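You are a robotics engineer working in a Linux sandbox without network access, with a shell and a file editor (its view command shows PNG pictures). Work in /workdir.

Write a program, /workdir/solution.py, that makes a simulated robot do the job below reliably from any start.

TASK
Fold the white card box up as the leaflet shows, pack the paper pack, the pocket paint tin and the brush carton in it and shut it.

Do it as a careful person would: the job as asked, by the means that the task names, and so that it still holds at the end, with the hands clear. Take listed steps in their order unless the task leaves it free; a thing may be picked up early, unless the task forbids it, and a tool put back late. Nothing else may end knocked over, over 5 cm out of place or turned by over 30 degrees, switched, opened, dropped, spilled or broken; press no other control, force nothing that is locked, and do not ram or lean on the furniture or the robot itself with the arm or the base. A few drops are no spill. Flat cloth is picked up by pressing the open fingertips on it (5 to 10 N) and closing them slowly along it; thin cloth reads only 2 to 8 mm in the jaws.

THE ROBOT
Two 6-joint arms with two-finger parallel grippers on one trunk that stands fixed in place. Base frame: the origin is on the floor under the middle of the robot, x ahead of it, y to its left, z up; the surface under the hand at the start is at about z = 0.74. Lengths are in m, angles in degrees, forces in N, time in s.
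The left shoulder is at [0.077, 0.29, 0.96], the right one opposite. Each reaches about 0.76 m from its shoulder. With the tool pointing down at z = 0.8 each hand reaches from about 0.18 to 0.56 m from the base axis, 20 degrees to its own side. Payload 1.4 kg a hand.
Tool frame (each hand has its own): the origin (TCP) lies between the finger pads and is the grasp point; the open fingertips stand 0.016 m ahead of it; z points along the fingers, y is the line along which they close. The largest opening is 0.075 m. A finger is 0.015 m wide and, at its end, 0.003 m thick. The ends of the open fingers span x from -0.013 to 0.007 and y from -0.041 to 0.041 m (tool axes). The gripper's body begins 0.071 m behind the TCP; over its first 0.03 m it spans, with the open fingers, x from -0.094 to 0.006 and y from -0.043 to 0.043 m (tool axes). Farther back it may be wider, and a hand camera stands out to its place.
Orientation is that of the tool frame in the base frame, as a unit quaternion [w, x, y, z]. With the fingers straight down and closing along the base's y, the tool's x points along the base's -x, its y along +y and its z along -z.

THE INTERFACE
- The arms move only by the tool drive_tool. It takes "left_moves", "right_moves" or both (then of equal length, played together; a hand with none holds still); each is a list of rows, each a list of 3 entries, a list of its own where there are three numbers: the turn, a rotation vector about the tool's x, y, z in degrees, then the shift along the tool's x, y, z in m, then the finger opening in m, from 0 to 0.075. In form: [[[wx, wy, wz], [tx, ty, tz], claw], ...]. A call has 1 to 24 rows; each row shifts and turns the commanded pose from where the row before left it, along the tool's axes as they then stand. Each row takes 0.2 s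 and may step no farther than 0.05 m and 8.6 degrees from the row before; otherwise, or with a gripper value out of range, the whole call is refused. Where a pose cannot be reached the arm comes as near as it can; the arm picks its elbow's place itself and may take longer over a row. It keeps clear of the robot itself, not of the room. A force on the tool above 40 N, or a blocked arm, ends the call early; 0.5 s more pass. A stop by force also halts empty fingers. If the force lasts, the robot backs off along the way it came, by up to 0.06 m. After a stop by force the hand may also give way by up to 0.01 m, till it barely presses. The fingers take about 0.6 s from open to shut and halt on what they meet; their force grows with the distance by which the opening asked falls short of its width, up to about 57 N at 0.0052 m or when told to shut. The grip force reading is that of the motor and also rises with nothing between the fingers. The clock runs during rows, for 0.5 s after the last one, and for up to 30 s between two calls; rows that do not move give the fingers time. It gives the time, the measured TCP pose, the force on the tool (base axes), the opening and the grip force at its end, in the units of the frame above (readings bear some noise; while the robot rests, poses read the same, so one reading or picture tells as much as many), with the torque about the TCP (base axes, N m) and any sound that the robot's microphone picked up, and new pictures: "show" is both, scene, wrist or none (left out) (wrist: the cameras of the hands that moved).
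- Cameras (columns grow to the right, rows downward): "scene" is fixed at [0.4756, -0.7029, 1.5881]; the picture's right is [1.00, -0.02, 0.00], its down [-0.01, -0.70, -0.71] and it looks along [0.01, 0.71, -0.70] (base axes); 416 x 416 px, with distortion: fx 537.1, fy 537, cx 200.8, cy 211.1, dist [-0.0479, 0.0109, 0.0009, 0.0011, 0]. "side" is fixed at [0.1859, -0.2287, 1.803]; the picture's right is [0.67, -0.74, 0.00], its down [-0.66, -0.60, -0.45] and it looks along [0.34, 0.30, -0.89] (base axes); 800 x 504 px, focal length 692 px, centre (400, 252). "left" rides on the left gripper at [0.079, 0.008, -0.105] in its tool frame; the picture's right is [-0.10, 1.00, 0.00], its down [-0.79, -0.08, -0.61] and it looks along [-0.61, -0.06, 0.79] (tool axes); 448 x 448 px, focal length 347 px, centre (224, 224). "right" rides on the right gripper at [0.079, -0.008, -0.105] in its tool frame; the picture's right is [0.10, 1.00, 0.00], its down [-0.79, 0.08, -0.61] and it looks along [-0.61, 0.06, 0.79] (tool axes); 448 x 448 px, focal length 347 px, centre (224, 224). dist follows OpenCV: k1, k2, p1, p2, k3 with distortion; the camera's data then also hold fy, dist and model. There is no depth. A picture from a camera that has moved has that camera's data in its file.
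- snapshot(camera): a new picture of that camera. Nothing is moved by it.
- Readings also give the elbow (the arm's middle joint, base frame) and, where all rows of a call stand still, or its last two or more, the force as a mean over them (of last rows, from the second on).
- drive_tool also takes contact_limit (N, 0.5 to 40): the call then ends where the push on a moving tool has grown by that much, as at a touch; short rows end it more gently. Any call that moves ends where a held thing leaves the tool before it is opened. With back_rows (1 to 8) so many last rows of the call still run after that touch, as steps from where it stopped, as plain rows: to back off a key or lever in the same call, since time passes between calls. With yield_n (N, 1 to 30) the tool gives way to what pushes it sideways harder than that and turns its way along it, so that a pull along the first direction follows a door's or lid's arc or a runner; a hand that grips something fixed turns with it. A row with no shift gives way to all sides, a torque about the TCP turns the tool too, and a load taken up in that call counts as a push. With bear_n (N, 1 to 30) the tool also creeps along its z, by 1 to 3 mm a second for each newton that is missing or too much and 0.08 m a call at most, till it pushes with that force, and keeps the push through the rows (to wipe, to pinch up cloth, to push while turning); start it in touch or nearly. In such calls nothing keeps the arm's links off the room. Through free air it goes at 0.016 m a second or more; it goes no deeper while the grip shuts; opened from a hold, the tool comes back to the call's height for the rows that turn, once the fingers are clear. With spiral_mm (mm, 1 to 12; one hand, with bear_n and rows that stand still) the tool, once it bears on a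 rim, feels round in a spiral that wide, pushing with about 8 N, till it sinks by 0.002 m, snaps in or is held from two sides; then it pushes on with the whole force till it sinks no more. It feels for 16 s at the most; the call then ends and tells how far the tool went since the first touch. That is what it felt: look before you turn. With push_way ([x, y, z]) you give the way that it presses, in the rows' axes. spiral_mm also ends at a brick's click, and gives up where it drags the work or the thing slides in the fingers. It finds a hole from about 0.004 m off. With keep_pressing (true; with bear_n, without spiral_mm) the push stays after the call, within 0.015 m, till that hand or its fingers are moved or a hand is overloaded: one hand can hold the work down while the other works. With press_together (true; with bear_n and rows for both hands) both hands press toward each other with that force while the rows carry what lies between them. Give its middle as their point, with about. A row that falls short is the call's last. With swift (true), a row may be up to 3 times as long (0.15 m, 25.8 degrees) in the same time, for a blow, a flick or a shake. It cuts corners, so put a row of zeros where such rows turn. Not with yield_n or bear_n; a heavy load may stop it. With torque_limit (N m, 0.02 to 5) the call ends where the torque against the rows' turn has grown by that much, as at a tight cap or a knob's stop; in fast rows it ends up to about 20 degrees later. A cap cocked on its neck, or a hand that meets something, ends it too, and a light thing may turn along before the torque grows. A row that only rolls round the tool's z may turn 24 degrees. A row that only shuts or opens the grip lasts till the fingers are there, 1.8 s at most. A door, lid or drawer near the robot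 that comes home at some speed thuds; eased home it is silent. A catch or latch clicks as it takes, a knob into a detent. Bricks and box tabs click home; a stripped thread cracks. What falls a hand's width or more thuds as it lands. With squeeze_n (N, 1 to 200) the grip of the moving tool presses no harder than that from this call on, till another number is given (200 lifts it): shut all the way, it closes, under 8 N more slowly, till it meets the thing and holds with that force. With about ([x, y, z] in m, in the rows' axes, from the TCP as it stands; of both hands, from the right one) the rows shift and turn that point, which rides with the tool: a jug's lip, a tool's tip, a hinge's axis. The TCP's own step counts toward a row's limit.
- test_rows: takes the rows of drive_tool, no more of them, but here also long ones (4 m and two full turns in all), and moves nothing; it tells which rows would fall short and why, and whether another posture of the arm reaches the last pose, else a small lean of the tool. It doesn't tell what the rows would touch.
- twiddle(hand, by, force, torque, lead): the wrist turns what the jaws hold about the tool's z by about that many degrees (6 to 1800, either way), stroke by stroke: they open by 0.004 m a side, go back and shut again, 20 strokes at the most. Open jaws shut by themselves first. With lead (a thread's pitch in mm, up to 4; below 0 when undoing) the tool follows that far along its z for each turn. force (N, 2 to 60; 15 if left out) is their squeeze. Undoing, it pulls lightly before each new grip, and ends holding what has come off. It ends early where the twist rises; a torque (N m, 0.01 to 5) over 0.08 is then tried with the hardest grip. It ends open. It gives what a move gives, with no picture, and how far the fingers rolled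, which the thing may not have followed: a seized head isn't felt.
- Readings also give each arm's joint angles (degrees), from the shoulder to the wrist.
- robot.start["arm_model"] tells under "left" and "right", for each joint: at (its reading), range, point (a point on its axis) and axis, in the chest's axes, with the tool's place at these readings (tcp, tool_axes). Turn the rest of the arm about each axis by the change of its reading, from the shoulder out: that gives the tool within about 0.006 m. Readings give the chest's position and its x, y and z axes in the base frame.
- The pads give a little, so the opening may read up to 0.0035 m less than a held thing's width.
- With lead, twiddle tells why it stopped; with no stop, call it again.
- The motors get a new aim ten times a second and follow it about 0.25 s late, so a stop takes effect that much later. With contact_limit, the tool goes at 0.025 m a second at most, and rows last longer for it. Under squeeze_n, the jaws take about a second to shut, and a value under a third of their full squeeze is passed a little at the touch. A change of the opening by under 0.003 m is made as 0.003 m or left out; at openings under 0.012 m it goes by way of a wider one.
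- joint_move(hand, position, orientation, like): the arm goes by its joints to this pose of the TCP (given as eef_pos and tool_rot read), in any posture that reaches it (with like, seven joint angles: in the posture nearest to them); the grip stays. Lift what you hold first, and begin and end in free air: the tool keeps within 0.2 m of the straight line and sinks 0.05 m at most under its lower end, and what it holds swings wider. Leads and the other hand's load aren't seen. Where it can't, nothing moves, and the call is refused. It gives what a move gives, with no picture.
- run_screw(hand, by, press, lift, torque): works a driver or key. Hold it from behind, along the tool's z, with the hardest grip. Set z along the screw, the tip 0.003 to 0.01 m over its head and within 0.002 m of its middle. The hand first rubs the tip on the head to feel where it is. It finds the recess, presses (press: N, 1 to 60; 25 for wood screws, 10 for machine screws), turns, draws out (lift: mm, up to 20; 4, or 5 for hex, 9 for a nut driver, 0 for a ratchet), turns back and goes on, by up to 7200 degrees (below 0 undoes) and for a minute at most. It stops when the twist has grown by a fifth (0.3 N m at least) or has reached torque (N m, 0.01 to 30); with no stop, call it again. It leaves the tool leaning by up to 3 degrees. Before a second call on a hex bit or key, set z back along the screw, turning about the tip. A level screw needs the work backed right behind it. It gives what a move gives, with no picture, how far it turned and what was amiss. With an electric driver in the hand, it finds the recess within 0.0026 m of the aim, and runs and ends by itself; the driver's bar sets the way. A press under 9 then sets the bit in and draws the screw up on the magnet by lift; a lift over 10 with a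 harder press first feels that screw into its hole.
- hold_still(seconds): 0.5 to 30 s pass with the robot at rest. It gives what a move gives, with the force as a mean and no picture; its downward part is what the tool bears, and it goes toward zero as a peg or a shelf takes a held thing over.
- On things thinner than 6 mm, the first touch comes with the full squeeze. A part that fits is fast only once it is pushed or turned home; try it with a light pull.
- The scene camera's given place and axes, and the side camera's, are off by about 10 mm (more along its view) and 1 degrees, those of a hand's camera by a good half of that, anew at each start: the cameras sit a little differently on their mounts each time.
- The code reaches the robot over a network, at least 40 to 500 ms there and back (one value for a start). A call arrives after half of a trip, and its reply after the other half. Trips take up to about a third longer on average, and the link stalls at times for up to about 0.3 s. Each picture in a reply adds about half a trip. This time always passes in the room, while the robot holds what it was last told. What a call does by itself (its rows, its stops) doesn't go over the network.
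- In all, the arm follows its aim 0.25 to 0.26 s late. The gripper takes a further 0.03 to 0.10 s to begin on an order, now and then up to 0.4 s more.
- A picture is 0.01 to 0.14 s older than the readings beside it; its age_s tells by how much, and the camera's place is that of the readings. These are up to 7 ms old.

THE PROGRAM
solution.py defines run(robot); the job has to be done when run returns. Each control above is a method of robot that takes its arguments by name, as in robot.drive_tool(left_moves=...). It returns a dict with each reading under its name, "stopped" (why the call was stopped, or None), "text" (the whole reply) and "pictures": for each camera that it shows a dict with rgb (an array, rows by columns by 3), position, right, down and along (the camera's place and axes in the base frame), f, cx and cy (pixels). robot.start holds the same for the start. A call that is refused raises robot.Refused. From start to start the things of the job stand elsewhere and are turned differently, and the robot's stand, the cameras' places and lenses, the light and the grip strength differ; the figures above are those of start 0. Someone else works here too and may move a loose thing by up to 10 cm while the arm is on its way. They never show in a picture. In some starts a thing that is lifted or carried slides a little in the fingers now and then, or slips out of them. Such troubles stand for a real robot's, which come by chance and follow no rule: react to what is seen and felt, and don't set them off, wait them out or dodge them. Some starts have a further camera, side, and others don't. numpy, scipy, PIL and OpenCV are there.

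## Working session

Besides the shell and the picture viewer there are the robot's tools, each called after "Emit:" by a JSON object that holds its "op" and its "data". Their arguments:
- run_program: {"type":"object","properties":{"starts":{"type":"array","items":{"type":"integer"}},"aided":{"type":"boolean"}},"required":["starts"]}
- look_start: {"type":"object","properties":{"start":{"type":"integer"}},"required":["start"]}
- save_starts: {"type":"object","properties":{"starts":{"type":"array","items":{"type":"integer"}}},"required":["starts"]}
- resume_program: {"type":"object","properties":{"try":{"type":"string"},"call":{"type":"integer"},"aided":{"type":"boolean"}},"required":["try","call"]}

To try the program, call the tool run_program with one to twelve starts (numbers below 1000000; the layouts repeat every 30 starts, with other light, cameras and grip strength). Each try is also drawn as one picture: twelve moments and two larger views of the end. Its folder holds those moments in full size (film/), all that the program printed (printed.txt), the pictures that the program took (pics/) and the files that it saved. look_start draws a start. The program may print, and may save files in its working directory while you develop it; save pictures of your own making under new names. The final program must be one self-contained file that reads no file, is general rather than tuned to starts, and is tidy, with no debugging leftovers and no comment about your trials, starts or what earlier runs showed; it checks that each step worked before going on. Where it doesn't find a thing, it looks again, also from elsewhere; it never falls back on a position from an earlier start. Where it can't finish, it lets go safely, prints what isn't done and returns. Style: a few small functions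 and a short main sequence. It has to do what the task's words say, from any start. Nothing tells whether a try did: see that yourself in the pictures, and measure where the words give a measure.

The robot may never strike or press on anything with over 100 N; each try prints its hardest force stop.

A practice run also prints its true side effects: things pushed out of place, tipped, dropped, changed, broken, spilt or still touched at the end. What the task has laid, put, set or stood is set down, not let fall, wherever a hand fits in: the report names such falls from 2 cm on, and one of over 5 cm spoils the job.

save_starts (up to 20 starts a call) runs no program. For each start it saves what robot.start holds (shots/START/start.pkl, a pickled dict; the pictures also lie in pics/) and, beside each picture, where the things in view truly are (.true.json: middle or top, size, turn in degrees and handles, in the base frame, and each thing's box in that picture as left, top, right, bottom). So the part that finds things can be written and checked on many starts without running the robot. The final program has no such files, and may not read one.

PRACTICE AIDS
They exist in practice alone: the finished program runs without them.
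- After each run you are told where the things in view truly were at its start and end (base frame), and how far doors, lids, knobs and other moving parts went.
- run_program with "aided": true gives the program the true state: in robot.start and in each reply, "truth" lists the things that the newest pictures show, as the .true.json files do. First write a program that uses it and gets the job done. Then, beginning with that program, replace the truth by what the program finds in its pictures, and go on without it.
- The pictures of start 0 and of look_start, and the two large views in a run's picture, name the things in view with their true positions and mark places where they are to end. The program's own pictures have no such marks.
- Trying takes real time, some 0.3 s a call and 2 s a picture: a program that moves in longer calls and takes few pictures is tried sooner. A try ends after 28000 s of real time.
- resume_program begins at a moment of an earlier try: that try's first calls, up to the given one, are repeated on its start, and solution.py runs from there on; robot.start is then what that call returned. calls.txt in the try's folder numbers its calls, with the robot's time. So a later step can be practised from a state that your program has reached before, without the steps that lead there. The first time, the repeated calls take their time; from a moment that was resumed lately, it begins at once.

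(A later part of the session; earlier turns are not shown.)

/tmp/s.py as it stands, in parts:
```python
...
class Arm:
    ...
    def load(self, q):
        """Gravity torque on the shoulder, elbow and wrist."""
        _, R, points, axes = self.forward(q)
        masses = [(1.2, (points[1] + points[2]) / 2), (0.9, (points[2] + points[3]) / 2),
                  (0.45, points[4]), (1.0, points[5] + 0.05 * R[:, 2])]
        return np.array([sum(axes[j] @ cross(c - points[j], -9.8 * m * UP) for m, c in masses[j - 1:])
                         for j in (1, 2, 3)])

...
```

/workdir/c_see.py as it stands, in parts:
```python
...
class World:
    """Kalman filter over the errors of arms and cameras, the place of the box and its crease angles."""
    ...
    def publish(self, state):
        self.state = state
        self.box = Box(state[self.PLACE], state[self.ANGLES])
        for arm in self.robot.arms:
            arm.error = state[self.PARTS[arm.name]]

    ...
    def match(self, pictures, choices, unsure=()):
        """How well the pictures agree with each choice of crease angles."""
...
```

```bash
cd /workdir && cat c_fold.py
```

```text
from c_job import *

# ---------------------------------------------------------------- folding

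# Panels that are raised from the table: width, places along the crease (mm) and tilts at which the hand clears the rest.
TILTS = (0, 12, -12, 24, -24, 36)
FLAT = {"left side": (49.7, (30, 50, 0, -30), TILTS), "right side": (49.7, (30, 50, 0, -30), TILTS),
        "left wing": (40.7, (15,), TILTS), "right wing": (40.7, (15,), TILTS),
        "flap": (41.4, (-25,), (0, 12, 24)), "inner": (50.1, (-18,), (13, 24))}


class Crease:
    """A panel whose crease lies on the table, seen in a cut across the crease."""

    def __init__(self, box, name, along=0.0, blade=1, tilt=0.0):
        k = NAMES.index(name)
        self.name, self.hold = name, (along, blade, tilt)
        self.creases = ("top", "inner") if name == "inner" else (name,)
        self.axis = box.hinges[k]
        self.out = cross(UP, self.axis)
        way = box.axes[:, 1] if abs(self.axis @ box.axes[:, 1]) > 0.5 else box.axes[:, 0]
        self.origin = np.mean([box.pivots[NAMES.index(n)] for n in self.creases], axis=0) + along / 1000 * way
        self.width, self.angle = FLAT[name][0], sum(box[n] for n in self.creases)
        self.upright = tool(azimuth(blade * self.axis), tilt, azimuth(blade * self.axis))

    def point(self, out, up):
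        """A point out from the crease and up from the table, in mm."""
        return np.r_[self.origin[:2], TABLE] + (out * self.out + up * UP) / 1000

    def arc(self, angle, radius, behind=0.0):
        """A point on the panel folded to an angle, or behind it."""
        return self.origin + about(self.axis, angle) @ (radius * self.out - behind * UP) / 1000

    def expect(self, bot, angle, spread):
        bot.world.expect(self.name, angle - sum(bot.box[name] for name in self.creases[:-1]), spread)

    def hand(self, lean):
        """Jaws across the crease, turned about it the way that the panel folds."""
        return about(self.axis, lean) @ self.upright

    def straddle(self, inner, outer, depth=0.0):
        """Tip, turn and opening that put the inner fingertip on one point, and the outer pad on another."""
        span = outer - inner
        lean = np.degrees(np.arctan2(span[2], span @ self.out) - np.arcsin(depth / np.linalg.norm(span)))
        opening = np.sqrt(span @ span - depth ** 2)
        return inner + about(self.axis, lean) @ self.out * opening / 2, self.hand(lean), opening


def reach_crease(bot, arm, name):
    """A place along the crease and a turn of the hand at which it can do all its work there."""
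    for most, tilt, along, blade in itertools.product((35, 28, 21), FLAT[name][2], FLAT[name][1], (1, -1)):
        poses = [(5, 20, most), (-15, 25, most), (28, 0, -3), (15, 80, 0), (-45, 80, 0), (10, 15, 18), (-35, 5, 10)]
        crease = Crease(bot.box, name, along, blade, tilt)
        if all(arm.posture(crease.point(out, up), crease.hand(lean)) is not None for out, up, lean in poses):
            return crease
    raise Failed(f"the {name} is out of reach")


def sprung(peak):
    """The angle that a crease keeps after it was bent to a peak."""
    return max(0.68 * (peak - 18), 0.0)


def bear_down(bot, arm, tip, R, push, aside=0.0):
    """Lower the open jaws onto the card and press."""
    low = tip + 0.012 * UP
    bot.follow({arm: [(np.r_[(tip + aside)[:2], arm.goal[0][2]], R, OPEN), (low + aside,)]}, step=0.02)
    bot.follow({arm: [(low - 0.004 * UP,), (tip - 0.001 * UP,), (tip - 0.002 * UP, R, OPEN, push)]}, step=0.006, swing=4)


def lift_off(bot, arm, crease):
    tip = arm.goal[0]
    bot.retreat(arm, [(None, None, OPEN, arm.push / 2), (None, None, OPEN, FREE), (tip + 0.01 * UP,), (tip + 0.015 * UP,),
                      (crease.point(12, 75), crease.hand(0))])


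def prise(bot, arm, crease):
    """Lift a panel by its edge, with the inner fingertip holding the card down."""
    start = crease.angle if crease.angle > 4 else 0
    edge = crease.arc(start, crease.width, 1.4)
    depth = edge[2] - TABLE
    inner = edge + (CARD - depth) * UP - (OPEN - 0.007) * crease.out
    tip, R, _ = crease.straddle(inner, edge + 0.007 * crease.out, depth)
    bear_down(bot, arm, tip, R, wrench(-19 * UP, 0.5 * (inner - tip)))
    tip, R, span = crease.straddle(inner, edge, depth)
    bot.follow({arm: [(tip - 0.002 * UP, R, span - 0.015)] * 3}, squeeze_n=12)
    dev.note = '%.0f/%.0f gf%.0f z%.0f' % (1000 * arm.width, 1000 * span, arm.grip, 1000 * (arm.pose[0][2] - TABLE))
    crease.expect(bot, crease.angle + 3, 6)
    if arm.width > span - 0.011:
        inner = edge + (CARD - depth) * UP - arm.width * crease.out
        steps = []
        for share in np.linspace(1, 6, 6) / 6:
            angle = start + 46 * share
            edge = crease.arc(angle, crease.width, 1.4)
            tip, R, span = crease.straddle(inner, edge, depth)
            raising = about(crease.axis, angle) @ UP * 4 * min((angle - start) / 15, 1)
            steps.append((tip - 0.002 * UP, R, span - 0.015,
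                          wrench(-27 * UP - 4.5 * share * crease.out, inner - tip) + wrench(raising, edge - tip)))
        bot.play({arm: arm.track(steps, 0.05, 16)})
        if arm.grip > 2:
            R = arm.pose[1]
            height = 0.004 + arm.width * abs(R[2, 1]) + depth * abs(R[2, 2])
            crease.expect(bot, max(sprung(np.degrees(np.arcsin(min(1000 * height / crease.width, 1)))), start), 3)
    dev.prised(bot, arm, crease)
    lift_off(bot, arm, crease)


def pinch(bot, arm, crease):
    """Close the jaws on a raised panel while they lift it; gives how far from the crease they hold it, or None."""
    R = crease.hand(0)
    floor = 0.028 if "side" in crease.name and bot.box["front"] > 80 else 0.004      # stay above what is packed
    depth = min(crease.arc(crease.angle, crease.width, 1.4)[2] - TABLE - floor, 0.03)

    def pose(angle, gap=None):
        slant = np.radians(angle)
        gap = depth / np.tan(slant) + CARD / np.sin(slant) if gap is None else gap
        return crease.arc(angle, crease.width, 1.4) - depth * UP - crease.out * gap / 2, R, max(gap - 0.003, 0)

    tip = pose(crease.angle, OPEN - 0.026)[0]
    bot.follow({arm: [(np.r_[tip[:2], arm.goal[0][2]], R, OPEN), (tip,)]}, step=0.015)
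    angles = np.degrees(np.arctan2(1, np.linspace(1 / np.tan(np.radians(crease.angle)), 0, 9)))
    bot.follow({arm: [pose(angle) for angle in angles]}, step=0.012)
    bot.follow({arm: [(None, None, 0.0)] * 4})
    dev.status(bot, 'pinched %.0f gf%.0f' % (1000 * depth, arm.grip), [arm])
    return crease.width - 1000 * depth if arm.width > 0.001 else None


def farthest(arm, crease, radius):
    """How far the hand can turn a pinched panel."""
    most = 115
    while most < 130 and arm.posture(crease.arc(most + 5, radius), crease.hand(most - 80)) is not None:
        most += 5
    return most


def bend(bot, arm, crease, radius, most):
    """Turn a pinched panel past upright and back."""
    path = [(crease.arc(angle, radius), crease.hand(angle - 90), 0.0) for angle in np.linspace(90, most, 8)]
    bot.follow({arm: [(*pose, np.r_[-2 * UP, 0.3 * crease.axis]) for pose in path[1:]]}, swing=8)
    bot.link.hold_still(seconds=1.5)
    dev.status(bot, 'bent %d' % most, [arm])
    bot.follow({arm: [(*pose, FREE) for pose in path[-2::-1]]}, swing=8)
    crease.expect(bot, sprung(most), 8)


def crush(bot, arm, crease, most):
    """Push a standing panel over with the outer finger, while the inner fingertip holds the card down."""
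    radius = 0.6 * crease.width
    depth = (crease.width - radius) / 1000
    inner = crease.point(-crease.width - 3, 2.8)
    steps = []
    for angle in np.linspace(crease.angle, most, 12):
        contact, beyond = (crease.width, depth) if angle < 122 else (radius, 0.0)
        tip, R, span = crease.straddle(inner, crease.arc(angle, contact, 1.4), beyond)
        outer = 2 * tip - inner
        load = np.interp(angle, [crease.angle, 100, 150], [0, 5, 11]) * (about(crease.axis, angle) @ UP)
        steps.append((tip, R, span - 0.001, wrench(-25 * UP - load, inner - tip) + wrench(load, outer - tip)))
    tip, R, _ = crease.straddle(inner, inner + OPEN * about(crease.axis, 6) @ crease.out)
    bear_down(bot, arm, tip, R, wrench(-19 * UP, inner - tip), 0.016 * crease.out)
    bot.play({arm: arm.track(steps, 0.05, 12)})
    bot.link.hold_still(seconds=1.5)
    dev.status(bot, 'crushed %.0f gf%.0f' % (dev.leaned(bot, arm, crease), arm.grip), [arm])
    bot.play({arm: arm.track([(*step[:3], step[3] * share) for step, share in zip(steps[::-2], (1, 1, 0.8, 0.6, 0.4))], 0.05, 12)})
    crease.expect(bot, sprung(most - 5), 8)
    lift_off(bot, arm, crease)


def let_go(bot, arm):
    tip = arm.goal[0]
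    bot.follow({arm: [(tip, None, 0.03, FREE)] * 2 + [(tip, None, OPEN), (np.r_[tip[:2], TABLE + 0.085],)]})


def find_crease(bot, arm, name):
    """Hover over a panel and measure it."""
    crease = reach_crease(bot, arm, name)
    bot.travel(arm, crease.point(12 if crease.angle < 60 else -45, 80), crease.hand(0), OPEN, 0.08)
    bot.survey(arm, (name,))
    return Crease(bot.box, name, *crease.hold)


def take_panel(bot, arm, name):
    """Raise a panel until the jaws hold it upright; gives its crease and the radius held."""
    for _ in range(8):
        crease = find_crease(bot, arm, name)
        if crease.angle < 23:
            prise(bot, arm, crease)
        elif radius := pinch(bot, arm, crease):
            crease.expect(bot, max(sprung(90), crease.angle), 8)
            return crease, radius
        else:
            crease.expect(bot, crease.angle, 12)
            let_go(bot, arm)
    raise Failed(f"the {name} does not come up")


def fold_panel(bot, arm, name, wanted, peak):
    """Fold a panel so far past upright that it keeps the wanted angle when it springs back."""
    crushed = 0
    for _ in range(12):
        crease = find_crease(bot, arm, name)
        if crease.angle > wanted - 2 * crushed:
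            return
        if crease.angle < 23:
            prise(bot, arm, crease)
        elif crease.angle > 62:
            crush(bot, arm, crease, peak + 3 * crushed)
            crushed += 1
        else:
            if radius := pinch(bot, arm, crease):
                bend(bot, arm, crease, radius, min(peak, farthest(arm, crease, radius)))
            else:
                crease.expect(bot, crease.angle, 12)
            let_go(bot, arm)
    raise Failed(f"the {name} does not stay up")


def carry(bot, arm, place):
    """Slide the box that the hand holds toward another place, as far as the hand can turn."""
    world, (tip, R), centre = bot.world, arm.goal, bot.box.centre
    start = world.state[world.PLACE].copy()
    change = np.r_[place[:2] - start[:2], wrap(place[2] - start[2])]
    path, done = [(tip, R)], np.zeros(3)
    for step in np.linspace(0, change, 3 + int(abs(change[2]) / 8))[1:]:
        pose = centre + np.r_[step[:2], 0] / 1000 + yaw(step[2]) @ (tip - centre), yaw(step[2]) @ R
        if arm.posture(*pose) is None:
            break
        path, done = path + [pose], step
    bot.follow({arm: path}, step=0.012, swing=4)
    dev.status(bot, 'carried', [arm])
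    world.reset(world.PLACE, start + done, [6, 6, 2])


def set_box(bot, place, within=(13, 14, 3.5)):
    """Bring the box to a place (x, y in mm, yaw) by one of its sides, unless it is there."""
    for _ in range(6):
        miss = bot.world.state[World.PLACE] - place
        if np.all(np.abs([*miss[:2], wrap(miss[2])]) < within):
            return
        side, outward = ("left side", -1) if bot.box.at(-136, 30)[0] > 0.245 else ("right side", 1)
        bot.park(bot.right)
        take_panel(bot, bot.left, side)
        if abs(wrap(miss[2])) > 70:                      # crosswise, the blank needs more room in front of the robot
            carry(bot, bot.left, [455, bot.box.centre[1] * 1000, bot.box.yaw])
            carry(bot, bot.left, [455, bot.box.centre[1] * 1000, 50 * np.sign(wrap(miss[2]))])
        if abs(wrap(bot.box.yaw - place[2])) <= 70:      # the side shoves the box when it springs back
            carry(bot, bot.left, np.add(place, [0.45 * outward * (85 - bot.box[side]), 0, 0]))
        let_go(bot, bot.left)
        bot.survey(bot.left, (side,))
    raise Failed("the box does not stay in place")


def ear_line(box, name, angle):
    """The foot of an ear's crease, and the way that the ear points when it is turned by an angle."""
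    across, along = 1 if "right" in name else -1, 1 if "back" in name else -1
    return box.at(86.5 * across, 73.2 * along), yaw(across * along * angle) @ box.axes[:, 1] * along


def turn_ear(bot, arm, name, most):
    """Pinch an ear and turn it into the box."""
    def pose(angle, height=0.027):
        foot, way = ear_line(bot.box, name, angle)
        return foot + 0.042 * way + height * UP, tool(azimuth(way if "left" in name else -way))

    bot.move(arm, *pose(bot.box[name]), step=0.02)
    bot.move(arm, opening=0.0)
    dev.status(bot, 'ear', [arm])
    if arm.width > 0.001:
        bot.follow({arm: [pose(angle) for angle in np.linspace(bot.box[name], most, 20)] + [()] * 12}, swing=8)
        dev.status(bot, 'turned', bot.arms)
        bot.follow({arm: [pose(angle) for angle in np.linspace(most, sprung(most), 9)]}, swing=8)
        bot.world.expect(name, sprung(most) - 4, 6)
    bot.follow({arm: [(None, None, 0.04)] * 3 + [(arm.goal[0] + 0.05 * UP,)]})


def squeeze_ear(bot, arm, name, most):
    """Squeeze an ear toward its side wall, with the jaws round the outside of their corner."""
    def pose(angle, height=0.022, slack=0.0):
        half = np.radians(90 - angle / 2)
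        foot, way = ear_line(bot.box, name, 90 + angle / 2)
        tip = foot + (0.036 * np.cos(half) - 0.005 - slack / 2) * way + 0.6 * slack * bot.box.axes[:, 0] + height * UP
        return tip, tool(azimuth(-way)), 0.072 * np.sin(half) + CARD + slack, wrench(2 * np.sin(half) * way * (slack == 0))

    start, rest = bot.box[name], sprung(most) - 4
    bot.follow({arm: [pose(start, 0.075, 0.018), pose(start, 0.022, 0.018)]}, step=0.02, swing=8)
    bot.follow({arm: [pose(angle) for angle in np.linspace(start, most, 12)] + [()] * 15}, swing=8)
    dev.status(bot, 'squeezed', bot.arms)
    bot.follow({arm: [pose(angle, 0.022, 0.004) for angle in np.linspace(most, rest, 7)]
                + [pose(rest, 0.022, 0.018), pose(rest, 0.075, 0.018)]}, swing=8)
    bot.world.expect(name, rest, 6)


def fold_ear(bot, name, wanted):
    """Fold an ear in while the right hand holds the card down; on the far side the fingers do not fit behind it."""
    left, right = bot.arms
    far = "right" in name
    for again in range(3):
        foot, way = ear_line(bot.box, name, bot.box[name])
        bot.travel(left, foot + 0.042 * way + 0.075 * UP, tool(azimuth(-way if far else way)), 0.06, 0.075)
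        axes, most = bot.box.axes, wanted + 69 + 4 * again
        x, y = (-30 if far else 40, -105) if "back" in name else (-42 if far else 58, -164)
        bot.pin(right, bot.box.at(x, y, 2.8), axes @ tool(0, 45, 62), -21 * UP, 0.055 * axes[:, 1])
        bot.survey(left)
        if bot.box[name] < 60 or not far:
            turn_ear(bot, left, name, 130 if far else most)
        if bot.box[name] > 60 and far:
            squeeze_ear(bot, left, name, most)
        bot.unpin(right, 0.065 * axes[:, 1])
        bot.park(right)
        bot.survey(left, (name,))
        if bot.box[name] > wanted - 4 - 2 * again:
            return
    raise Failed(f"the {name} does not stay folded")


def fold_inner(bot):
    """Crease the inner wall, and set the box in place by it."""
    arm = bot.left
    for _ in range(3):
        crease, radius = take_panel(bot, arm, "inner")
        carry(bot, arm, bot.place)
        crease = Crease(bot.box, "inner", *crease.hold)
        bend(bot, arm, crease, radius, farthest(arm, crease, radius))
        let_go(bot, arm)
        if find_crease(bot, arm, "inner").angle > 58:
            return
    raise Failed("the inner wall does not stay creased")
```

```bash
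cd /workdir && cat runs/137_start288/log.txt | cut -c1-160; for r in runs/136_start2*/ runs/131_start2*/; do echo $r $(grep -h -o "see LB [0-9]*\|see RB [0-9]*" $r/log.txt | tr '\n' ' '); done; sed -n '/def survey/,/^    def /p' c_job.py
```

```text
== shut the box t=1067 real=943 saved at 554
559 see at 401 193 -2 [0.5 0.9] | 17 -0 -0 t0
561 clamp r(-58,-74,24)F(0,-0,-9)g9 LW=85 flap=59 | 17 -2 -0 t0
562 carried r(-51,-114,24)F(0,-2,-7)g9  | 19 -37 1 t2
564 .. l(-112,341,184)F(1,-1,6)g50  | 12 16 1 t2
      back -1 lid? -0 flap 59 LW? 85 RW? 89
566 .. l(21,289,119)F(1,-1,1)g50  | 12 16 1 t2
      back? -1 lid -0 flap 59 LW? 85 RW 88
568 .. l(79,233,80)F(1,-1,1)g50  | 12 16 1 t2
      back? -1 lid -0 flap 59 LW? 85 RW 88
570 see at 404 153 0 [0.6 0.8] | 16 2 -0 t2
572 .. l(80,229,19)F(-0,0,-3)g2  | 16 2 -0 t2
      back -1 lid -0 flap 59 LW? 85 RW 91
574 .. l(80,229,19)F(-0,0,-3)g2  | 16 2 -0 t2
      back -1 lid -0 flap 59 LW? 85 RW 91
574 pinched l(80,229,19)F(-0,0,-3)g2  | 16 2 -0 t2
576 .. l(83,199,94)F(-2,-3,5)g2 back=14 lid=18 | 17 -0 -0 t4
      back 14 lid 18 flap 59 LW? 85 RW 90
578 .. l(86,165,124)F(-4,-6,4)g2 lid=36 | 18 -3 -1 t5
      back 16 lid 36 flap 59 LW? 85 RW 90
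580 .. l(86,165,124)F(-4,-5,4)g2 back=17 | 18 -3 -1 t5
      back 17 lid 35 flap 59 LW? 85 RW 90
580 lifted l(86,165,124)F(-4,-5,4)g2  | 18 -3 -1 t5
582 .. l(79,219,62)F(1,2,-6)g2 back=6 lid=8 | 17 -2 -0 t3
      back 6 lid 8 flap 59 LW? 85 RW 90
584 .. l(78,204,105)F(-1,-2,5)g40 LB=78 lid=11 | 17 -4 -0 t2
      back? 6 lid 11 flap 59 LW? 85 RW 89
586 .. l(78,204,107)F(-1,-2,5)g40  | 17 -4 -0 t2
      back? 6 lid 11 flap 59 LW? 85 RW 89
588 .. l(78,204,119)F(-1,-2,5)g40  | 17 -4 -1 t2
      back? 6 lid 11 flap 59 LW? 85 RW 89
590 .. l(37,264,112)F(0,-1,2)g75  | 18 -5 -1 t2
      back? 6 lid 11 flap 59 LW 85 RW 89
592 .. l(18,289,122)F(0,0,3)g75  | 18 -5 -1 t2
      back? 6 lid 11 flap 59 LW? 85 RW 89
594 .. l(18,289,44)F(1,-1,-2)g75  | 18 -5 -1 t2
      back? 6 lid 11 flap 59 LW 85 RW 89
596 .. l(15,236,48)F(1,-1,1)g75  | 18 -5 -1 t2
      back? 6 lid 11 flap 59 LW 85 RW 89
598 .. l(18,198,116)F(0,-2,-0)g75 lid=25 | 18 -6 -1 t2
      back? 6 lid 25 flap 59 LW 85 RW 89
600 .. l(17,133,167)F(-0,-2,-0)g75 lid=52 | 18 -6 -1 t2
      back? 6 lid 52 flap 59 LW 85 RW 89
602 .. l(17,39,199)F(1,-1,1)g75 lid=89 | 18 -6 -1 t2
      back? 6 lid 89 flap 59 LW 85 RW 89
604 .. l(15,34,186)F(-0,2,2)g48 inner=96 lid=38 | 18 -6 -1 t1
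      back? 6 lid 38 flap? 59 LW? 85 RW 89
606 .. l(12,44,162)F(-1,0,-0)g43  | 18 -7 -1 t1
      back? 6 lid 38 flap? 59 LW? 85 RW 89
606 corner l(12,44,162)F(-1,0,-0)g43  | 18 -7 -1 t1
      back? 6 lid 38 flap? 59 LW? 85 RW 89
runs/136_start274/ see LB 90 see RB 90
runs/136_start281/ see LB 91 see RB 92
runs/136_start282/ see LB 90 see RB 94
runs/136_start283/ see LB 89 see RB 93
runs/136_start284/ see LB 90 see RB 94
runs/136_start285/ see LB 91 see RB 92
runs/136_start286/ see LB 90 see RB 93
runs/136_start287/ see LB 90 see RB 90
runs/136_start288/ see LB 91 see RB 89
runs/136_start289/ see LB 91 see RB 92
runs/136_start290/ see LB 90 see RB 90
runs/136_start291/ see LB 90 see RB 91
runs/131_start267/ see LB 90 see RB 94
runs/131_start270/ see LB 90 see RB 92
runs/131_start271/ see LB 91 see RB 97
runs/131_start272/ see LB 90 see RB 90
runs/131_start273/ see LB 89 see RB 92
runs/131_start274/ see LB 90 see RB 88
runs/131_start275/ see LB 91 see RB 92
runs/131_start276/ see LB 89 see RB 91
runs/131_start277/ see LB 91 see RB 93
runs/131_start278/ see LB 90 see RB 95
runs/131_start279/ see LB 90 see RB 94
runs/131_start280/ see LB 91 see RB 95
    def survey(self, arm, names=()):
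        """Find the box again after it was handled, and the angle that some creases have kept."""
        world = self.world
        names = sorted({*names, *world.doubtful()}, key=NAMES.index)
        pictures = [self.picture(name) for name in (arm.name, self.fixed[0])] if arm else self.overview()
        shares = world.relocate(pictures, names)
        if names:
            for k, name in enumerate(names):
                world.scan(pictures, name, names[k + 1:])
            shares = np.maximum(shares, [world.observe(picture) for picture in pictures])
        dev.check(self, pictures, names, shares)
        if not any(shares):
            raise Failed("the box is not to be seen")

    def pin(self, arm, point, R, push, way):
```

```bash
cd /workdir && sed -n '/== crease the inner/,/== shut/p' runs/136_start288/log.txt | cut -c1-150; cat c_item.py
```

```text
== crease the inner wall t=488 real=493 saved at 240
244 see inner 0/nan at 397 204 2  
  prise 70/68 gf14 z2 lean 31 g64/50 gf9 [nan, nan] guess 20
253 see inner 14/nan at 397 203 2  
  prise 70/68 gf12 z2 lean 29 g63/46 gf6 [nan, nan] guess 31
262 see inner 18/nan at 397 203 2  
  prise 69/67 gf12 z1 lean 28 g61/45 gf8 [nan, nan] guess 33
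271 see inner 23/nan at 396 203 2  
274 pinched 16 gf7 l(-15,-133,38)F(-1,1,2)g4  
275 carried l(-18,-134,36)F(-1,0,1)g4  
277 bent 130 l(-23,-108,28)F(1,-1,-2)g2  
282 see inner 70/nan at 411 197 -1  
== roll in the front wall t=555 real=564 saved at 282
291 see at 411 198 -1  
293 pinched r(-10,-132,25)F(-1,-1,1)g2  
294 lifted r(-9,-114,67)F(-1,-1,7)g2  
295 lowered r(-10,-129,45)F(0,0,1)g40  
297 miss 1 2 r(-9,-122,49)F(-1,-2,2)g75  
298 miss 1 -1 r(-8,-118,38)F(3,5,-3)g75  
298 behind r(-8,-118,38)F(3,5,-3)g75  
299 raised r(-22,-50,71)F(-2,2,1)g75 l(15,28,1)F(-0,-3,-24)g0  
302 miss -3 -3 r(-34,-59,65)F(-5,-6,7)g60  
305 miss -2 1 r(-37,-64,54)F(0,1,-5)g43  
306 miss 1 -1 r(-37,-66,50)F(2,1,-10)g43  
309 miss 2 -0 r(-36,-69,40)F(2,-1,-14)g41  
312 miss -2 1 r(-34,-66,30)F(2,-2,-12)g35  
  STOP 314 stopped in row 1 (right hand): the held thing left the tool; the commanded pose is now the measured one
316 miss -1 5 r(-32,-69,19)F(-0,-3,-6)g27  
319 miss -4 2 r(-34,-69,18)F(-1,-3,-1)g17  
320 clamped r(-34,-73,17)F(-0,-0,-3)g8 l(14,28,1)F(-0,-2,-22)g0  
326 pressed l(48,-84,47)F(0,-3,-30)g0 r(-34,-77,16)F(-0,0,-1)g12  
327 wiggle gf55 l(48,-83,46)F(0,-3,-30)g0 r(-34,-78,16)F(-0,0,-1)g8  
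  ! 328 heard: click, click
328 wiggle gf0 l(48,-82,44)F(0,-3,-29)g0 r(-34,-78,16)F(-0,0,-0)g13  
== fold the wings and flap t=658 real=682 saved at 339
343 see at 408 192 -2  
345 clamp r(-59,-75,25)F(-0,-0,-7)g9  
348 see LW -0/nan at 408 190 -2  
  prise 62/68 gf10 z2 lean 27 g57/42 gf11 [nan] guess 19
357 see LW 17/nan at 407 190 -2  
  prise 61/68 gf5 z1 lean 25 g52/38 gf10 [nan] guess 33
366 see LW 28/nan at 406 190 -2  
369 pinched 15 gf28 l(-81,211,27)F(-0,-1,-3)g2  
371 bent 125 l(-67,212,24)F(-2,1,-1)g2  
376 see LW 68/nan at 406 190 -2  
380 crushed 24 gf0 l(-50,216,7)F(1,-0,-22)g22  
386 see LW 87/nan at 406 190 -2  
390 see RW 0/nan at 406 190 -2  
  prise 70/68 gf9 z-1 lean 23 g63/50 gf10 [nan] guess 18
399 see RW 17/nan at 407 190 -2  
  prise 69/68 gf10 z-2 lean 21 g58/44 gf7 [nan] guess 30
408 see RW 29/nan at 406 189 -2  
411 pinched 16 gf10 l(83,216,29)F(1,1,-3)g4  
413 bent 130 l(66,215,24)F(7,2,-8)g2  
418 see RW 69/nan at 409 189 -3  
422 crushed 22 gf0 l(39,209,-2)F(-2,-1,-20)g23  
428 see RW 86/nan at 409 189 -3  
431 see flap 2/nan at 409 190 -3  
434 see flap 3/nan at 409 191 -3  
  prise 67/68 gf13 z1 lean 24 g60/46 gf10 [nan] guess 18
443 see flap 18/nan at 409 191 -3  
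  prise 67/68 gf6 z0 lean 23 g56/42 gf8 [nan] guess 32
452 see flap 26/nan at 409 192 -3  
455 pinched 15 gf7 l(-25,268,27)F(0,-0,3)g3  
457 bent 108 l(-25,261,26)F(1,0,2)g3  
462 see flap 58/nan at 409 190 -3  
465 see at 402 181 -3  
== pack the paper pack t=874 real=1079 saved at 465
469 see L 88/nan at 402 181 -3  
472 pinched 23 gf55 l(-91,31,25)F(0,-0,-0)g2  
473 carried l(-88,43,25)F(-1,2,9)g2  
476 see L 88/nan at 402 193 -1  
479 paper pack found 274 -106 147 score 1.57 
   floor 2.4
482 picked gf11 r(-122,-302,8)F(0,-0,3)g55  
484 set down r(-9,-206,8)F(-1,0,-4)g55  
   at limit right [32. 72. 28. 87. 81. 32.] 0.0006
489 paper pack found 393 -16 0 score 1.90 
   floor 1.9
492 picked gf21 l(-13,-205,5)F(0,0,4)g54  
495 see at 401 193 -2  
496 slid -7 l(-23,38,74)F(0,0,3)g55  
498 set down l(-29,37,5)F(-0,0,-2)g55  
502 paper pack found 381 233 0 score 1.88 
== pack the paint tin t=952 real=1146 saved at 502
505 paint tin found 294 -222 18 score 1.43 
   floor -0.3
508 picked gf11 r(-95,-421,5)F(1,-0,7)g45  
510 set down r(2,-176,5)F(-0,1,-5)g45  
515 paint tin found 399 13 0 score 1.54 
   floor 1.7
518 picked gf12 l(2,-179,9)F(0,0,4)g45  
521 see at 401 193 -2 [0.5 0.9] 
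522 slid -1 l(-24,-25,73)F(0,1,3)g45  
524 set down l(-27,-26,10)F(0,-0,-4)g45  
528 paint tin found 379 166 177 score 1.43 
== pack the brush carton t=1009 real=1192 saved at 528
531 brush carton found 570 -132 48 score 1.57 
   floor 0.2
534 picked gf7 r(179,-320,9)F(-1,-1,5)g23  
536 set down r(1,-176,8)F(1,1,-6)g23  
541 brush carton found 401 15 0 score 1.37 
   floor 0.8
544 picked gf12 l(2,-179,7)F(1,1,5)g23  
547 see at 402 193 -2  
548 slid 0 l(48,2,74)F(0,0,-0)g23  
550 set down l(48,5,8)F(1,1,-4)g23  
554 brush carton found 450 191 90 score 1.34 
== shut the box t=1067 real=1233 saved at 554
from c_roll import *

# ---------------------------------------------------------------- the things to pack

GRASP, HOVER = 0.005, 0.078              # heights of the fingertips when they take a thing, and when they look at it


def above(point, height):
    return np.r_[point[:2], TABLE + height]


def before(item, R):
    """Where the fingertips hover to point at an item."""
    return above(item.centre - HOVER * R[:, 2], HOVER)


def reaches(arm, tip, R):
    """Whether an arm gets to a pose without stretching out."""
    q = arm.posture(tip, R)
    return q is not None and q[2] > 34


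def grasp(arm, item, leans):
    """Turn and lean at which a hand reaches an item with its jaws across it, or None."""
    ahead = azimuth(item.centre - arm.points[0])
    blade = ahead + wrap(2 * (item.yaw - ahead)) / 2
    for lean in (-12,) if item.centre[0] < 0.29 else leans:
        R = tool(blade, lean, blade)
        if all(reaches(arm, tip, R) for tip in (above(item.centre, 0), before(item, R))):
            return R, lean
    return None


def towing(arm, item):
    """Where a leaning finger rests on a far item's near end or hooks over its far edge, and the hand's turn."""
    axes = yaw(item.yaw)
    along, across, _ = axes.T @ unit((item.centre - arm.points[0]) * [1, 1, 0])
    point = above(item.centre + axes @ [-0.025 * along ** 3, 0.019 * across, 0], item.size[2])
    ahead = azimuth(point - arm.points[0])
    turns = [tool(ahead - 90, lean, ahead) for lean in range(24, 68, 7)]
    return point, next((R for R in turns if reaches(arm, point + 0.02 * R[:, 2], R)), turns[-1])


def sightings(bot, item):
    """Look for an item from ever more places, pausing whenever there is a place to try."""
    if item.centre is not None:
        yield
    for picture in itertools.chain(bot.overview(), bot.lookouts(("right", "left"))):
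        if item.find(picture):
            yield


def hover(bot, item, arms):
    """Bring the first hand that reaches an item over it; gives the hand and its grasp, or None for towing."""
    holds = [(arm, grasp(arm, item, (0, 15, 30) if arm is bot.right else (0,))) for arm in arms]
    arm, hold = next((pair for pair in holds if pair[1]), holds[-1])
    bot.park(bot.left if arm is bot.right else bot.right)
    if hold:
        bot.travel(arm, before(item, hold[0]), hold[0], OPEN, HOVER)
    else:
        point, R = towing(arm, item)
        bot.travel(arm, point - 0.09 * R[:, 2], R, OPEN, HOVER)
    return arm, hold


def find_item(bot, item, arms):
    """Hover right over an item, seeing it clearly; gives the hand and its grasp."""
    for _ in sightings(bot, item):
        with contextlib.suppress(Failed):
            for _ in range(4):
                (arm, hold), centre, angle = hover(bot, item, arms), item.centre, item.yaw
                clear = item.find(bot.picture(arm.name), centre - 0.19, centre + 0.19)
                dev.item(bot, item, clear)
                turned = wrap(2 * (item.yaw - angle)) / 2
                if np.linalg.norm(item.centre - centre) < 0.009 and abs(turned) < 5:
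                    if clear > 0.95:
                        return arm, hold and (yaw(turned) @ hold[0], hold[1])
                    break
    item.centre = None
    raise Failed(f"the {item.name} is not to be seen")


def room(bot, item, points):
    """How far some points are from the box, the other items and the gap between the tables."""
    others = [other.outline() for other in bot.items if other is not item and other.centre is not None]
    taken = np.concatenate([bot.box.surface()[::3], bot.gap, *others])
    return np.linalg.norm(np.array(points)[:, None, :2] - taken[:, :2], axis=2).min()


def tow(bot, arm, item):
    """Draw an item nearer with the shut fingers."""
    point, R = towing(arm, item)
    out = (item.centre - arm.points[0]) * [1, 1, 0]
    length = np.clip(np.linalg.norm(out) - 0.47, 0.05, 0.2)
    ways = [length * yaw(angle)[:, 0] for angle in (180, 165, 195, 150, 210, 135, 225, 245, 265)]
    ways = [way for way in ways if (item.centre + way)[0] > 0.38 and np.linalg.norm(out + way) < np.linalg.norm(out) - 0.3 * length]
    way = max(ways or [-length * unit(out)],
              key=lambda way: min(room(bot, item, np.linspace(item.centre + 0.4 * way, item.centre + way, 6)), 0.06))
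    bot.follow({arm: [(point - 0.09 * R[:, 2], R, 0.0)] * 3 + [(point - 0.015 * R[:, 2],)]}, step=0.02)
    bot.follow({arm: [(point,), (point, R, None, wrench(-6 * UP))]}, step=0.006)
    dev.status(bot, 'on item', [arm])
    point, down = (point, 8) if arm.pose[0][2] > TABLE + 0.007 else (above(point, 0.007), 1)
    bot.follow({arm: [(tip, R, None, wrench(2 * unit(way) - down * UP)) for tip in (point, point + way)]}, step=0.012)
    dev.status(bot, 'towed', [arm])
    item.centre = item.centre + (arm.pose[0] - point) * [1, 1, 0]
    bot.retreat(arm, [(None, None, None, FREE), (above(arm.goal[0], 0.035),), (above(arm.goal[0] - 0.04 * R[:, 2], HOVER),)])


def lay_flat(bot, arm, item):
    """Tip over an item that stands on its edge between the jaws."""
    tip, R = arm.goal
    inward = above((0.42, -0.08), 0) - tip
    way = max(R[:, 1], -R[:, 1], key=lambda way: (min(room(bot, item, [tip + 0.04 * way]), 0.03), way @ inward))
    top = tip + (0.8 * item.size[1] - GRASP) * UP
    bot.follow({arm: [(tip, R, OPEN)] * 4 + [(top,), (top + (OPEN / 2 + 0.35 * item.size[1]) * way,)]}, step=0.006)
    dev.status(bot, 'tipped', [arm])


def pick(bot, arm, item, R):
    """Take an item gently across its width; False if the jaws do not hold it."""
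    opening = min(item.size[1] + 0.022, OPEN)
    bot.follow({arm: [(before(item, R), R, opening), (above(item.centre, GRASP),), (above(item.centre, -0.002),)]}, step=0.015)
    floor = arm.pose[0][2] - TABLE
    dev.say('floor', round(1000 * floor, 1))
    if floor < 0.01:
        bot.move(arm, above(item.centre, floor + GRASP + 0.001))
        for _ in range(3):
            bot.follow({arm: [(None, None, 0.0)] * 7}, squeeze_n=10)
            if arm.grip > 4:
                break
    elif floor < 0.028:                      # a finger rests on a neighbour, which it can shove away
        aside = min(0.02 * R[:, 1], -0.02 * R[:, 1], key=lambda way: room(bot, item, [item.centre + 2 * way]))
        bot.move(arm, arm.goal[0] + aside, push=wrench(3 * unit(aside)), step=0.005)
    dev.status(bot, 'picked gf%.0f' % arm.grip, [arm])
    if -0.011 < arm.width - item.size[1] < 0.004:
        return True
    if abs(arm.width - item.size[2]) < 0.004:
        lay_flat(bot, arm, item)
    bot.retreat(arm, [(None, None, opening)] * 4 + [(before(item, R),)])
    return False


def set_down(bot, arm, item, tip, R):
    """Carry the held item low over the table, set it down and let go."""
    height = max(arm.goal[0][2] - TABLE, 0.036)
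    if bot.follow({arm: [(above(arm.goal[0], height),), (above(tip, height), R)]}, step=0.02, holding=True):
        bot.move(arm, tip, step=0.01, holding=True)
    dev.status(bot, 'set down', [arm])
    release(bot, arm, item)


def release(bot, arm, item):
    tip, R = arm.pose
    item.centre, item.yaw = above(tip, item.size[2] / 2), azimuth(R[:, 0])
    bot.follow({arm: [(None, None, item.size[1] + 0.007)] * 5})
    bot.retreat(arm, [(above(arm.goal[0], 0.025),)] * int(tip[2] < TABLE + 0.02) + [(before(item, R),)])


def stow(bot, arm, item):
    """Set the held item into its place in the box, or back where it was if the box is not there."""
    def slot(height):
        return bot.box.at(*item.slot[:2], 1000 * height), bot.box.axes @ tool(item.slot[2])

    start = arm.goal
    try:
        if not bot.follow({arm: [(above(start[0], HOVER),), slot(HOVER)]}, step=0.02, holding=True):
            return release(bot, arm, item)
        bot.survey(arm)
        slid = item.slide(bot.picture(arm.name), arm.pose[0], arm.pose[1][:, 0])
        dev.status(bot, 'slid %.0f' % (1000 * slid), [arm])
        slid -= np.clip(slid, -0.005, 0.005)
        tip, R = slot(GRASP + CARD - 0.001)
        set_down(bot, arm, item, tip - slid * R[:, 0], R)
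    except Failed:
        set_down(bot, arm, item, *start)
        raise


def shift(bot, item, arms, spots, done):
    """Move an item until it is where it is wanted: the right hand to a free spot, the left hand into the box."""
    for _ in range(10):
        arm, hold = find_item(bot, item, arms)
        if done():
            return
        if not hold:
            tow(bot, arm, item)
        elif not pick(bot, arm, item, hold[0]):
            continue
        elif arm is bot.left:
            stow(bot, arm, item)
        else:
            R, tips = tool(0, hold[1]), [above(spot, GRASP - 0.001) for spot in spots]
            set_down(bot, arm, item, max(tips, key=lambda tip: (reaches(arm, tip, R), min(room(bot, item, [tip]), 0.075))), R)
    raise Failed(f"the {item.name} does not get to its place")


def make_room(bot):
    """Take the items off the part of the table where the box is to be folded."""
    def clear(item):
        return item.outline()[:, 1].max() < bot.place[1] / 1000 - 0.225 or item.outline()[:, 0].min() > 0.59

    spots = [(x, y) for y in np.linspace(-0.1, -0.34, 7) for x in (0.5, 0.45, 0.4)]
    for item in bot.items:
        if item.centre is None:
            next(sightings(bot, item), None)
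    for item in sorted(bot.items, key=lambda item: 0 if item.centre is None else item.centre[0]):
        if item.centre is None or not clear(item):
            shift(bot, item, [bot.right], spots, lambda: clear(item))
    bot.park(bot.right)


def pack(bot, item):
    """Bring an item in front of the box with the right hand, and into it with the left."""
    def inside():
        corners = np.array([bot.box.local(corner) for corner in item.outline()])
        return np.all(np.abs(corners[:, :2] - [0, 5]) < [81, 71])

    shift(bot, item, bot.arms, [(0.4, 0.02), (0.39, -0.01), (0.44, 0.03), (0.36, -0.02)], inside)
```

```bash
cd /workdir && sed -n '/^class World/,/^class Item/p' c_see.py | head -220
```

```text
class World:
    """Kalman filter over the errors of arms and cameras, the place of the box and its crease angles."""

    PARTS = {"left": slice(0, 21), "right": slice(21, 42), "scene": slice(42, 48), "side": slice(48, 54)}
    PLACE, ANGLES = slice(54, 57), slice(57, 57 + len(NAMES))

    def __init__(self, robot):
        self.robot = robot
        fixed = [0.8, 0.8, 0.8, 8, 8, 15]
        spread = np.r_[Arm.SPREAD, Arm.SPREAD, fixed, fixed, 30, 30, 5, np.full(len(NAMES), 0.01)]
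        self.state, self.cover = np.zeros(len(spread)), np.diag(spread ** 2)
        self.publish(self.state)

    def publish(self, state):
        self.state = state
        self.box = Box(state[self.PLACE], state[self.ANGLES])
        for arm in self.robot.arms:
            arm.error = state[self.PARTS[arm.name]]

    def reset(self, indices, values, spread):
        """Forget what is known about some numbers of the state."""
        indices, state = np.arange(len(self.state))[indices], self.state.copy()
        self.cover[indices, :] = self.cover[:, indices] = 0
        self.cover[indices, indices], state[indices] = np.square(spread), values
        self.publish(state)

    def loosen(self, distance, degrees):
        """The box may have slid, and its folds may have shifted."""
        spread = np.zeros(len(self.state))
        spread[self.PLACE], spread[self.ANGLES] = (distance, distance, degrees), 1.5 * (self.box.angles > 8)
        self.cover = self.cover + np.diag(spread ** 2)

    def expect(self, name, angle, spread=4.0):
        self.reset([self.ANGLES.start + NAMES.index(name)], angle, spread)

    def linearise(self, picture, state, unsure=()):
        """Visible edge points of the box in a picture, and how their pixels change with the state."""
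        box, part = Box(state[self.PLACE], state[self.ANGLES]), self.PARTS[picture.name]
        spins, shifts = picture.calibrate(state[part])
        points, along, owners, free = box.edges(picture, unsure)
        motion = np.zeros((len(points), len(state), 3))
        motion[:, part] = -shifts - cross(spins[None], (points - picture.position)[:, None])
        motion[:, self.ANGLES] = np.radians(cross(box.hinges[None], points[:, None] - box.pivots))
        motion[:, self.ANGLES] *= BLANK.carries.T[owners][..., None]
        motion[:, self.PLACE] = np.eye(3) / 1000
        motion[:, self.PLACE.stop - 1] = motion[:, self.ANGLES.start]
        depth = np.linalg.norm(points - picture.position, axis=1)
        noise = np.hypot(1.8, 0.0012 * picture.focal[0] / depth) * np.where(free, 1.0, 1.5)
        return (*picture.normals(points, along), free, noise, picture.slopes(points) @ motion.transpose(0, 2, 1))

    def search(self, picture, unsure):
        """The state that fits best on a coarse grid over the three least certain directions."""
        pixels, normals, free, _, J = (part[::2] for part in self.linearise(picture, self.state, unsure))
        root = np.linalg.cholesky(self.cover)
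        _, sizes, ways = np.linalg.svd(J.reshape(-1, len(root)) @ root / np.sqrt(len(pixels)), full_matrices=False)
        if sizes[0] < 2:
            return self.state
        pitch = max(2.0, np.prod(sizes[:3]) ** (1 / 3) / 3.5)
        grid = np.stack(np.meshgrid(*[np.arange(-int(3 * size / pitch), int(3 * size / pitch) + 1) * pitch / size
                                      for size in sizes[:3]]), axis=-1).reshape(-1, 3)
        grid = grid[np.sum(grid ** 2, axis=1) < 10]
        moves = root @ ways[:3].T
        match = -np.sum(lookup(picture.gradient(0.7 * pitch), pixels + np.einsum("nik,gk->gni", J @ moves, grid))
                        * normals, axis=-1)
        score = np.where(free, match * np.abs(match), 0.4 * match ** 2).sum(1) - 0.5 * np.sum(grid ** 2, axis=1)
        return self.state + moves @ grid[np.argmax(score)]

    def observe(self, picture, unsure=()):
        """Fit the box's edges to a picture; gives the share of its outline that was found."""
        if picture.arm:
            first = self.PARTS[picture.name].start
            self.reset(slice(first + 6, first + 12), 0.0, Arm.SPREAD[6:12])
        if len(self.linearise(picture, self.state, unsure)[0]) < 25:
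            return 0.0
        state, known = self.search(picture, unsure), np.linalg.inv(self.cover)
        for reach in (12, 8, 6, 4, 3, 2.5):
            reach *= 1.0 if picture.arm else 0.6
            pixels, normals, free, noise, J = self.linearise(picture, state, unsure)
            offsets, found = picture.nearest_edges(pixels, normals, free, reach)
            J, step = np.einsum("ni,nik->nk", normals, J), np.zeros(len(state))
            for _ in range(4):
                misses = np.where(found, offsets, 99) - J @ step
                weights = found / (noise * (1 + (misses / (0.3 * reach + 0.3)) ** 2)) ** 2
                total = known + J.T @ (J * weights[:, None])
                step = np.linalg.solve(total, J.T @ (weights * offsets * found) + known @ (self.state - state))
            state = state + step
        share = np.sum(free & (np.abs(misses) < 1.5)) / max(np.sum(free), 15)
        surprise = (state - self.state) @ known @ (state - self.state)
        if share > 0.4 and surprise < 80:
            self.cover = np.linalg.inv(total)
            self.cover = (self.cover + self.cover.T) / 2
            self.publish(state)
            return share
        return 0.0

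    def relocate(self, pictures, unsure):
        """Fit the box's place, searching farther afield until the pictures agree with it."""
        state, cover, fits = self.state, self.cover, []
        for (*slid, turned), order in itertools.product(((7, 1.5, 0), (20, 5, 0), (45, 10, 0), (45, 8, 25), (45, 8, -25)), (1, -1)):
            self.cover = cover.copy()
            self.publish(state + turned * (np.arange(len(state)) == self.PLACE.stop - 1))
            self.loosen(*slid)
            shares = [self.observe(picture, unsure) for picture in pictures[::order]][::order]
            score = self.match(pictures, [{}], unsure)[0] + 10 * shares[0] if any(shares) else -np.inf
            fits.append((score, -len(fits), self.state, self.cover, shares))
            if max(fits)[4][0] > (0.75 if len(fits) < 6 else 0.55) and min(max(fits)[4]) > 0.45:
                break
        _, _, state, self.cover, shares = max(fits)
        self.publish(state)
        return shares

    def match(self, pictures, choices, unsure=()):
        """How well the pictures agree with each choice of crease angles."""
        scores = np.zeros(len(choices))
        for picture in pictures:
            picture.calibrate(self.state[self.PARTS[picture.name]])
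            gradient = picture.gradient(2.2 if picture.arm else 1.2)
            for k, choice in enumerate(choices):
                box = Box(self.state[self.PLACE], [choice.get(name, self.box[name]) for name in NAMES])
                points, along, _, free = box.edges(picture, unsure)
                if len(points):
                    pixels, normals = picture.normals(points, along)
                    fit = -np.sum(lookup(gradient, pixels) * normals, axis=1)
                    scores[k] += np.where(free, np.maximum(fit, 0) ** 2 - 0.4, 0.6 * (fit ** 2 - 0.12)).sum()
        return scores

    def doubtful(self):
        return [name for name, variance in zip(NAMES, np.diag(self.cover)[self.ANGLES]) if variance > 120]

    def scan(self, pictures, name, unsure=()):
        """Find the angle of a crease, trusting the pictures more than what was expected."""
        index, angles = self.ANGLES.start + NAMES.index(name), np.r_[0:54:3, 54:122:1.5]
        surprise = (angles - self.state[index]) ** 2 / (self.cover[index, index] + 1)
        scores = self.match(pictures, [{name: angle} for angle in angles], unsure) - 4 * np.log1p(surprise / 4)
        self.expect(name, angles[np.argmax(scores)], 3.0)

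    def observe_fingertips(self, pictures):
        """Tie a hand's camera to its fingertips."""
        picture, seen = pictures[0], fingertips(pictures)
        last = self.PARTS[picture.name].stop

        def pixels(error):
            picture.axes, picture.position = picture.mount(error)
            return picture.project(APEX).ravel()

        error = self.state[last - 6:last]
        H = np.zeros((4, len(self.state)))
        H[:, last - 6:last] = np.array([(pixels(error + 0.01 * e) - pixels(error)) / 0.01 for e in np.eye(6)]).T
        gain = self.cover @ H.T @ np.linalg.inv(H @ self.cover @ H.T + 0.5 * np.eye(4))
        self.cover = self.cover - gain @ H @ self.cover
        self.publish(self.state + gain @ (seen.ravel() - pixels(error)))

    def find_blank(self, pictures):
        """Look for the flat blank all over the table."""
        cell, half = 0.004, 82
        grid = np.stack(np.meshgrid(np.arange(-0.1, 1.0, cell), np.arange(-0.55, 0.8, cell), [TABLE + CARD],
                                    indexing="ij"), axis=-1)[:, :, 0]
        slopes = []
        for picture in pictures:
            picture.calibrate(self.state[self.PARTS[picture.name]])
            view = cv2.remap(picture.white, picture.project(grid).astype(np.float32), None, cv2.INTER_LINEAR)
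            view = cv2.GaussianBlur(view, (0, 0), 1.3)
            slope = np.dstack([cv2.Sobel(view, -1, 0, 1), cv2.Sobel(view, -1, 1, 0)]) / 8
            slope /= np.maximum(np.linalg.norm(slope, axis=2, keepdims=True), 0.06)
            slopes.append(slope * picture.sees(grid.reshape(-1, 3)).reshape(grid.shape[:2])[..., None])
        outer = BLANK.panel_at(BLANK.points + 0.006 * BLANK.normals) < 0
        best = (-np.inf,)
        for angle in range(-180, 180, 3):
            cells = np.rint(BLANK.points[outer] @ yaw(angle)[:2].T / cell).astype(int) + half
            pattern = np.zeros((2 * half + 1, 2 * half + 1, 2), np.float32)
            np.add.at(pattern, tuple(cells.T), -BLANK.normals[outer] @ yaw(angle)[:2].T)
            scores = [cv2.matchTemplate(slope, pattern, cv2.TM_CCORR) for slope in slopes]
            score = sum(0.2 * s + 0.8 * cv2.dilate(s, np.ones((7, 7))) for s in scores)
            i, j = np.unravel_index(score.argmax(), score.shape)
            best = max(best, (score[i, j], *1000 * grid[i + half, j + half, :2], angle))
        self.reset(self.PLACE, best[1:], [20, 20, 3])
        return sum(self.observe(picture) for picture in pictures) > 0


def table_corner(pictures):
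    """The near right corner of the green table."""
    green = False
    for picture in pictures:
        grid, view, seen = picture.from_above((0.16, -0.5), (0.7, 0.6), TABLE, 0.004)
        tint = cv2.medianBlur(view @ np.float32([-1.5, 2, -0.5]), 5)
        green = green | seen & (tint > np.percentile(tint[seen], [30, 90]).mean())
    return grid[np.argmax(green.sum(1) > 10), np.argmax(green.sum(0) > 10), :2]


class Item:
```

```bash
cd /workdir && cat > earscan.py <<'E'
import sys,glob,pickle,types
from c_main import *
def world(state,cover,pictures):
    w=World.__new__(World);w.robot=types.SimpleNamespace(arms=[p.arm for p in pictures if p.arm]);w.cover=cover;w.publish(state);return w
for run in sys.argv[2:]:
    out=[]
    for f in sorted(glob.glob(f'runs/{run}/see_*.pkl')):
        n=int(f[-7:-4])
        if n<int(sys.argv[1]): continue
        pictures,state,cover,names,tr=pickle.load(open(f,'rb'))
        w=world(state,cover,pictures);A=np.arange(60,116,1.5);r=[]
        if w.box['right back ear']<50 or w.box['back']>40: continue
        for name in('left back ear','right back ear'):
            s=w.match(pictures[:1],[{name:a} for a in A]);r.append('%.0f(%.0f)'%(A[s.argmax()],s.max()-np.median(s)))
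        out.append('%d%s:%s'%(n,pictures[0].name[0],'/'.join(r)))
    print(run,*out)
E
python3 earscan.py 160 136_start288 136_start289
```

```text
136_start288 188l:60(0)/90(23) 192l:92(23)/93(8) 199l:74(24)/94(11) 206l:60(0)/92(1) 221l:60(0)/60(0) 228l:60(0)/60(0) 240l:60(0)/98(3) 244l:60(0)/60(0) 253l:60(0)/60(0) 262l:60(0)/60(0) 271l:60(0)/60(0) 282l:60(0)/60(0) 291r:60(0)/60(0) 343r:60(0)/88(13) 348l:60(0)/60(0) 357l:60(0)/60(0) 366l:60(0)/60(0) 376l:60(0)/60(0) 386l:60(0)/60(0) 390l:60(0)/90(7) 399l:60(0)/92(7) 408l:60(0)/87(8) 418l:75(6)/90(7) 428l:74(5)/88(6) 431l:60(0)/60(0) 434l:60(0)/60(0) 443l:60(0)/60(0) 452l:60(0)/60(0) 462l:69(0)/87(5) 465l:60(0)/87(4) 469l:75(20)/88(6) 476l:70(17)/87(13) 495l:74(27)/60(0) 521l:74(7)/86(17) 547l:94(1)/60(0) 559r:110(0)/84(12) 565l:60(3)/76(3) 592s:60(0)/68(3) 596r:116(0)/86(12) 601r:60(0)/92(3) 624s:60(0)/66(2) 627r:106(0)/88(8) 632r:60(0)/88(7) 660r:76(11)/87(9)
136_start289 201l:60(0)/92(27) 206l:93(21)/94(10) 213l:87(26)/94(13) 220l:60(0)/96(1) 235l:60(0)/60(0) 242l:60(0)/60(0) 254l:60(0)/96(4) 257l:60(0)/60(0) 266l:60(0)/60(0) 275l:60(0)/60(0) 284l:60(0)/60(0) 295l:60(0)/105(0) 303r:60(0)/60(0) 356r:60(0)/93(15) 361l:60(0)/60(0) 370l:60(0)/60(0) 379l:60(0)/60(0) 389l:60(0)/60(0) 399l:60(0)/60(0) 409l:60(0)/60(0) 413l:60(0)/93(10) 422l:60(0)/93(9) 431l:60(0)/94(9) 441l:86(7)/96(4) 451l:84(6)/93(5) 461l:84(6)/96(5) 464l:60(0)/60(0) 467l:60(0)/60(0) 476l:60(0)/60(0) 485l:60(0)/60(0) 495l:76(0)/94(3) 498l:62(0)/81(4) 526l:86(21)/114(1) 552l:82(10)/92(19) 580l:116(0)/60(0) 592r:112(0)/90(12) 598l:72(2)/86(3)
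```

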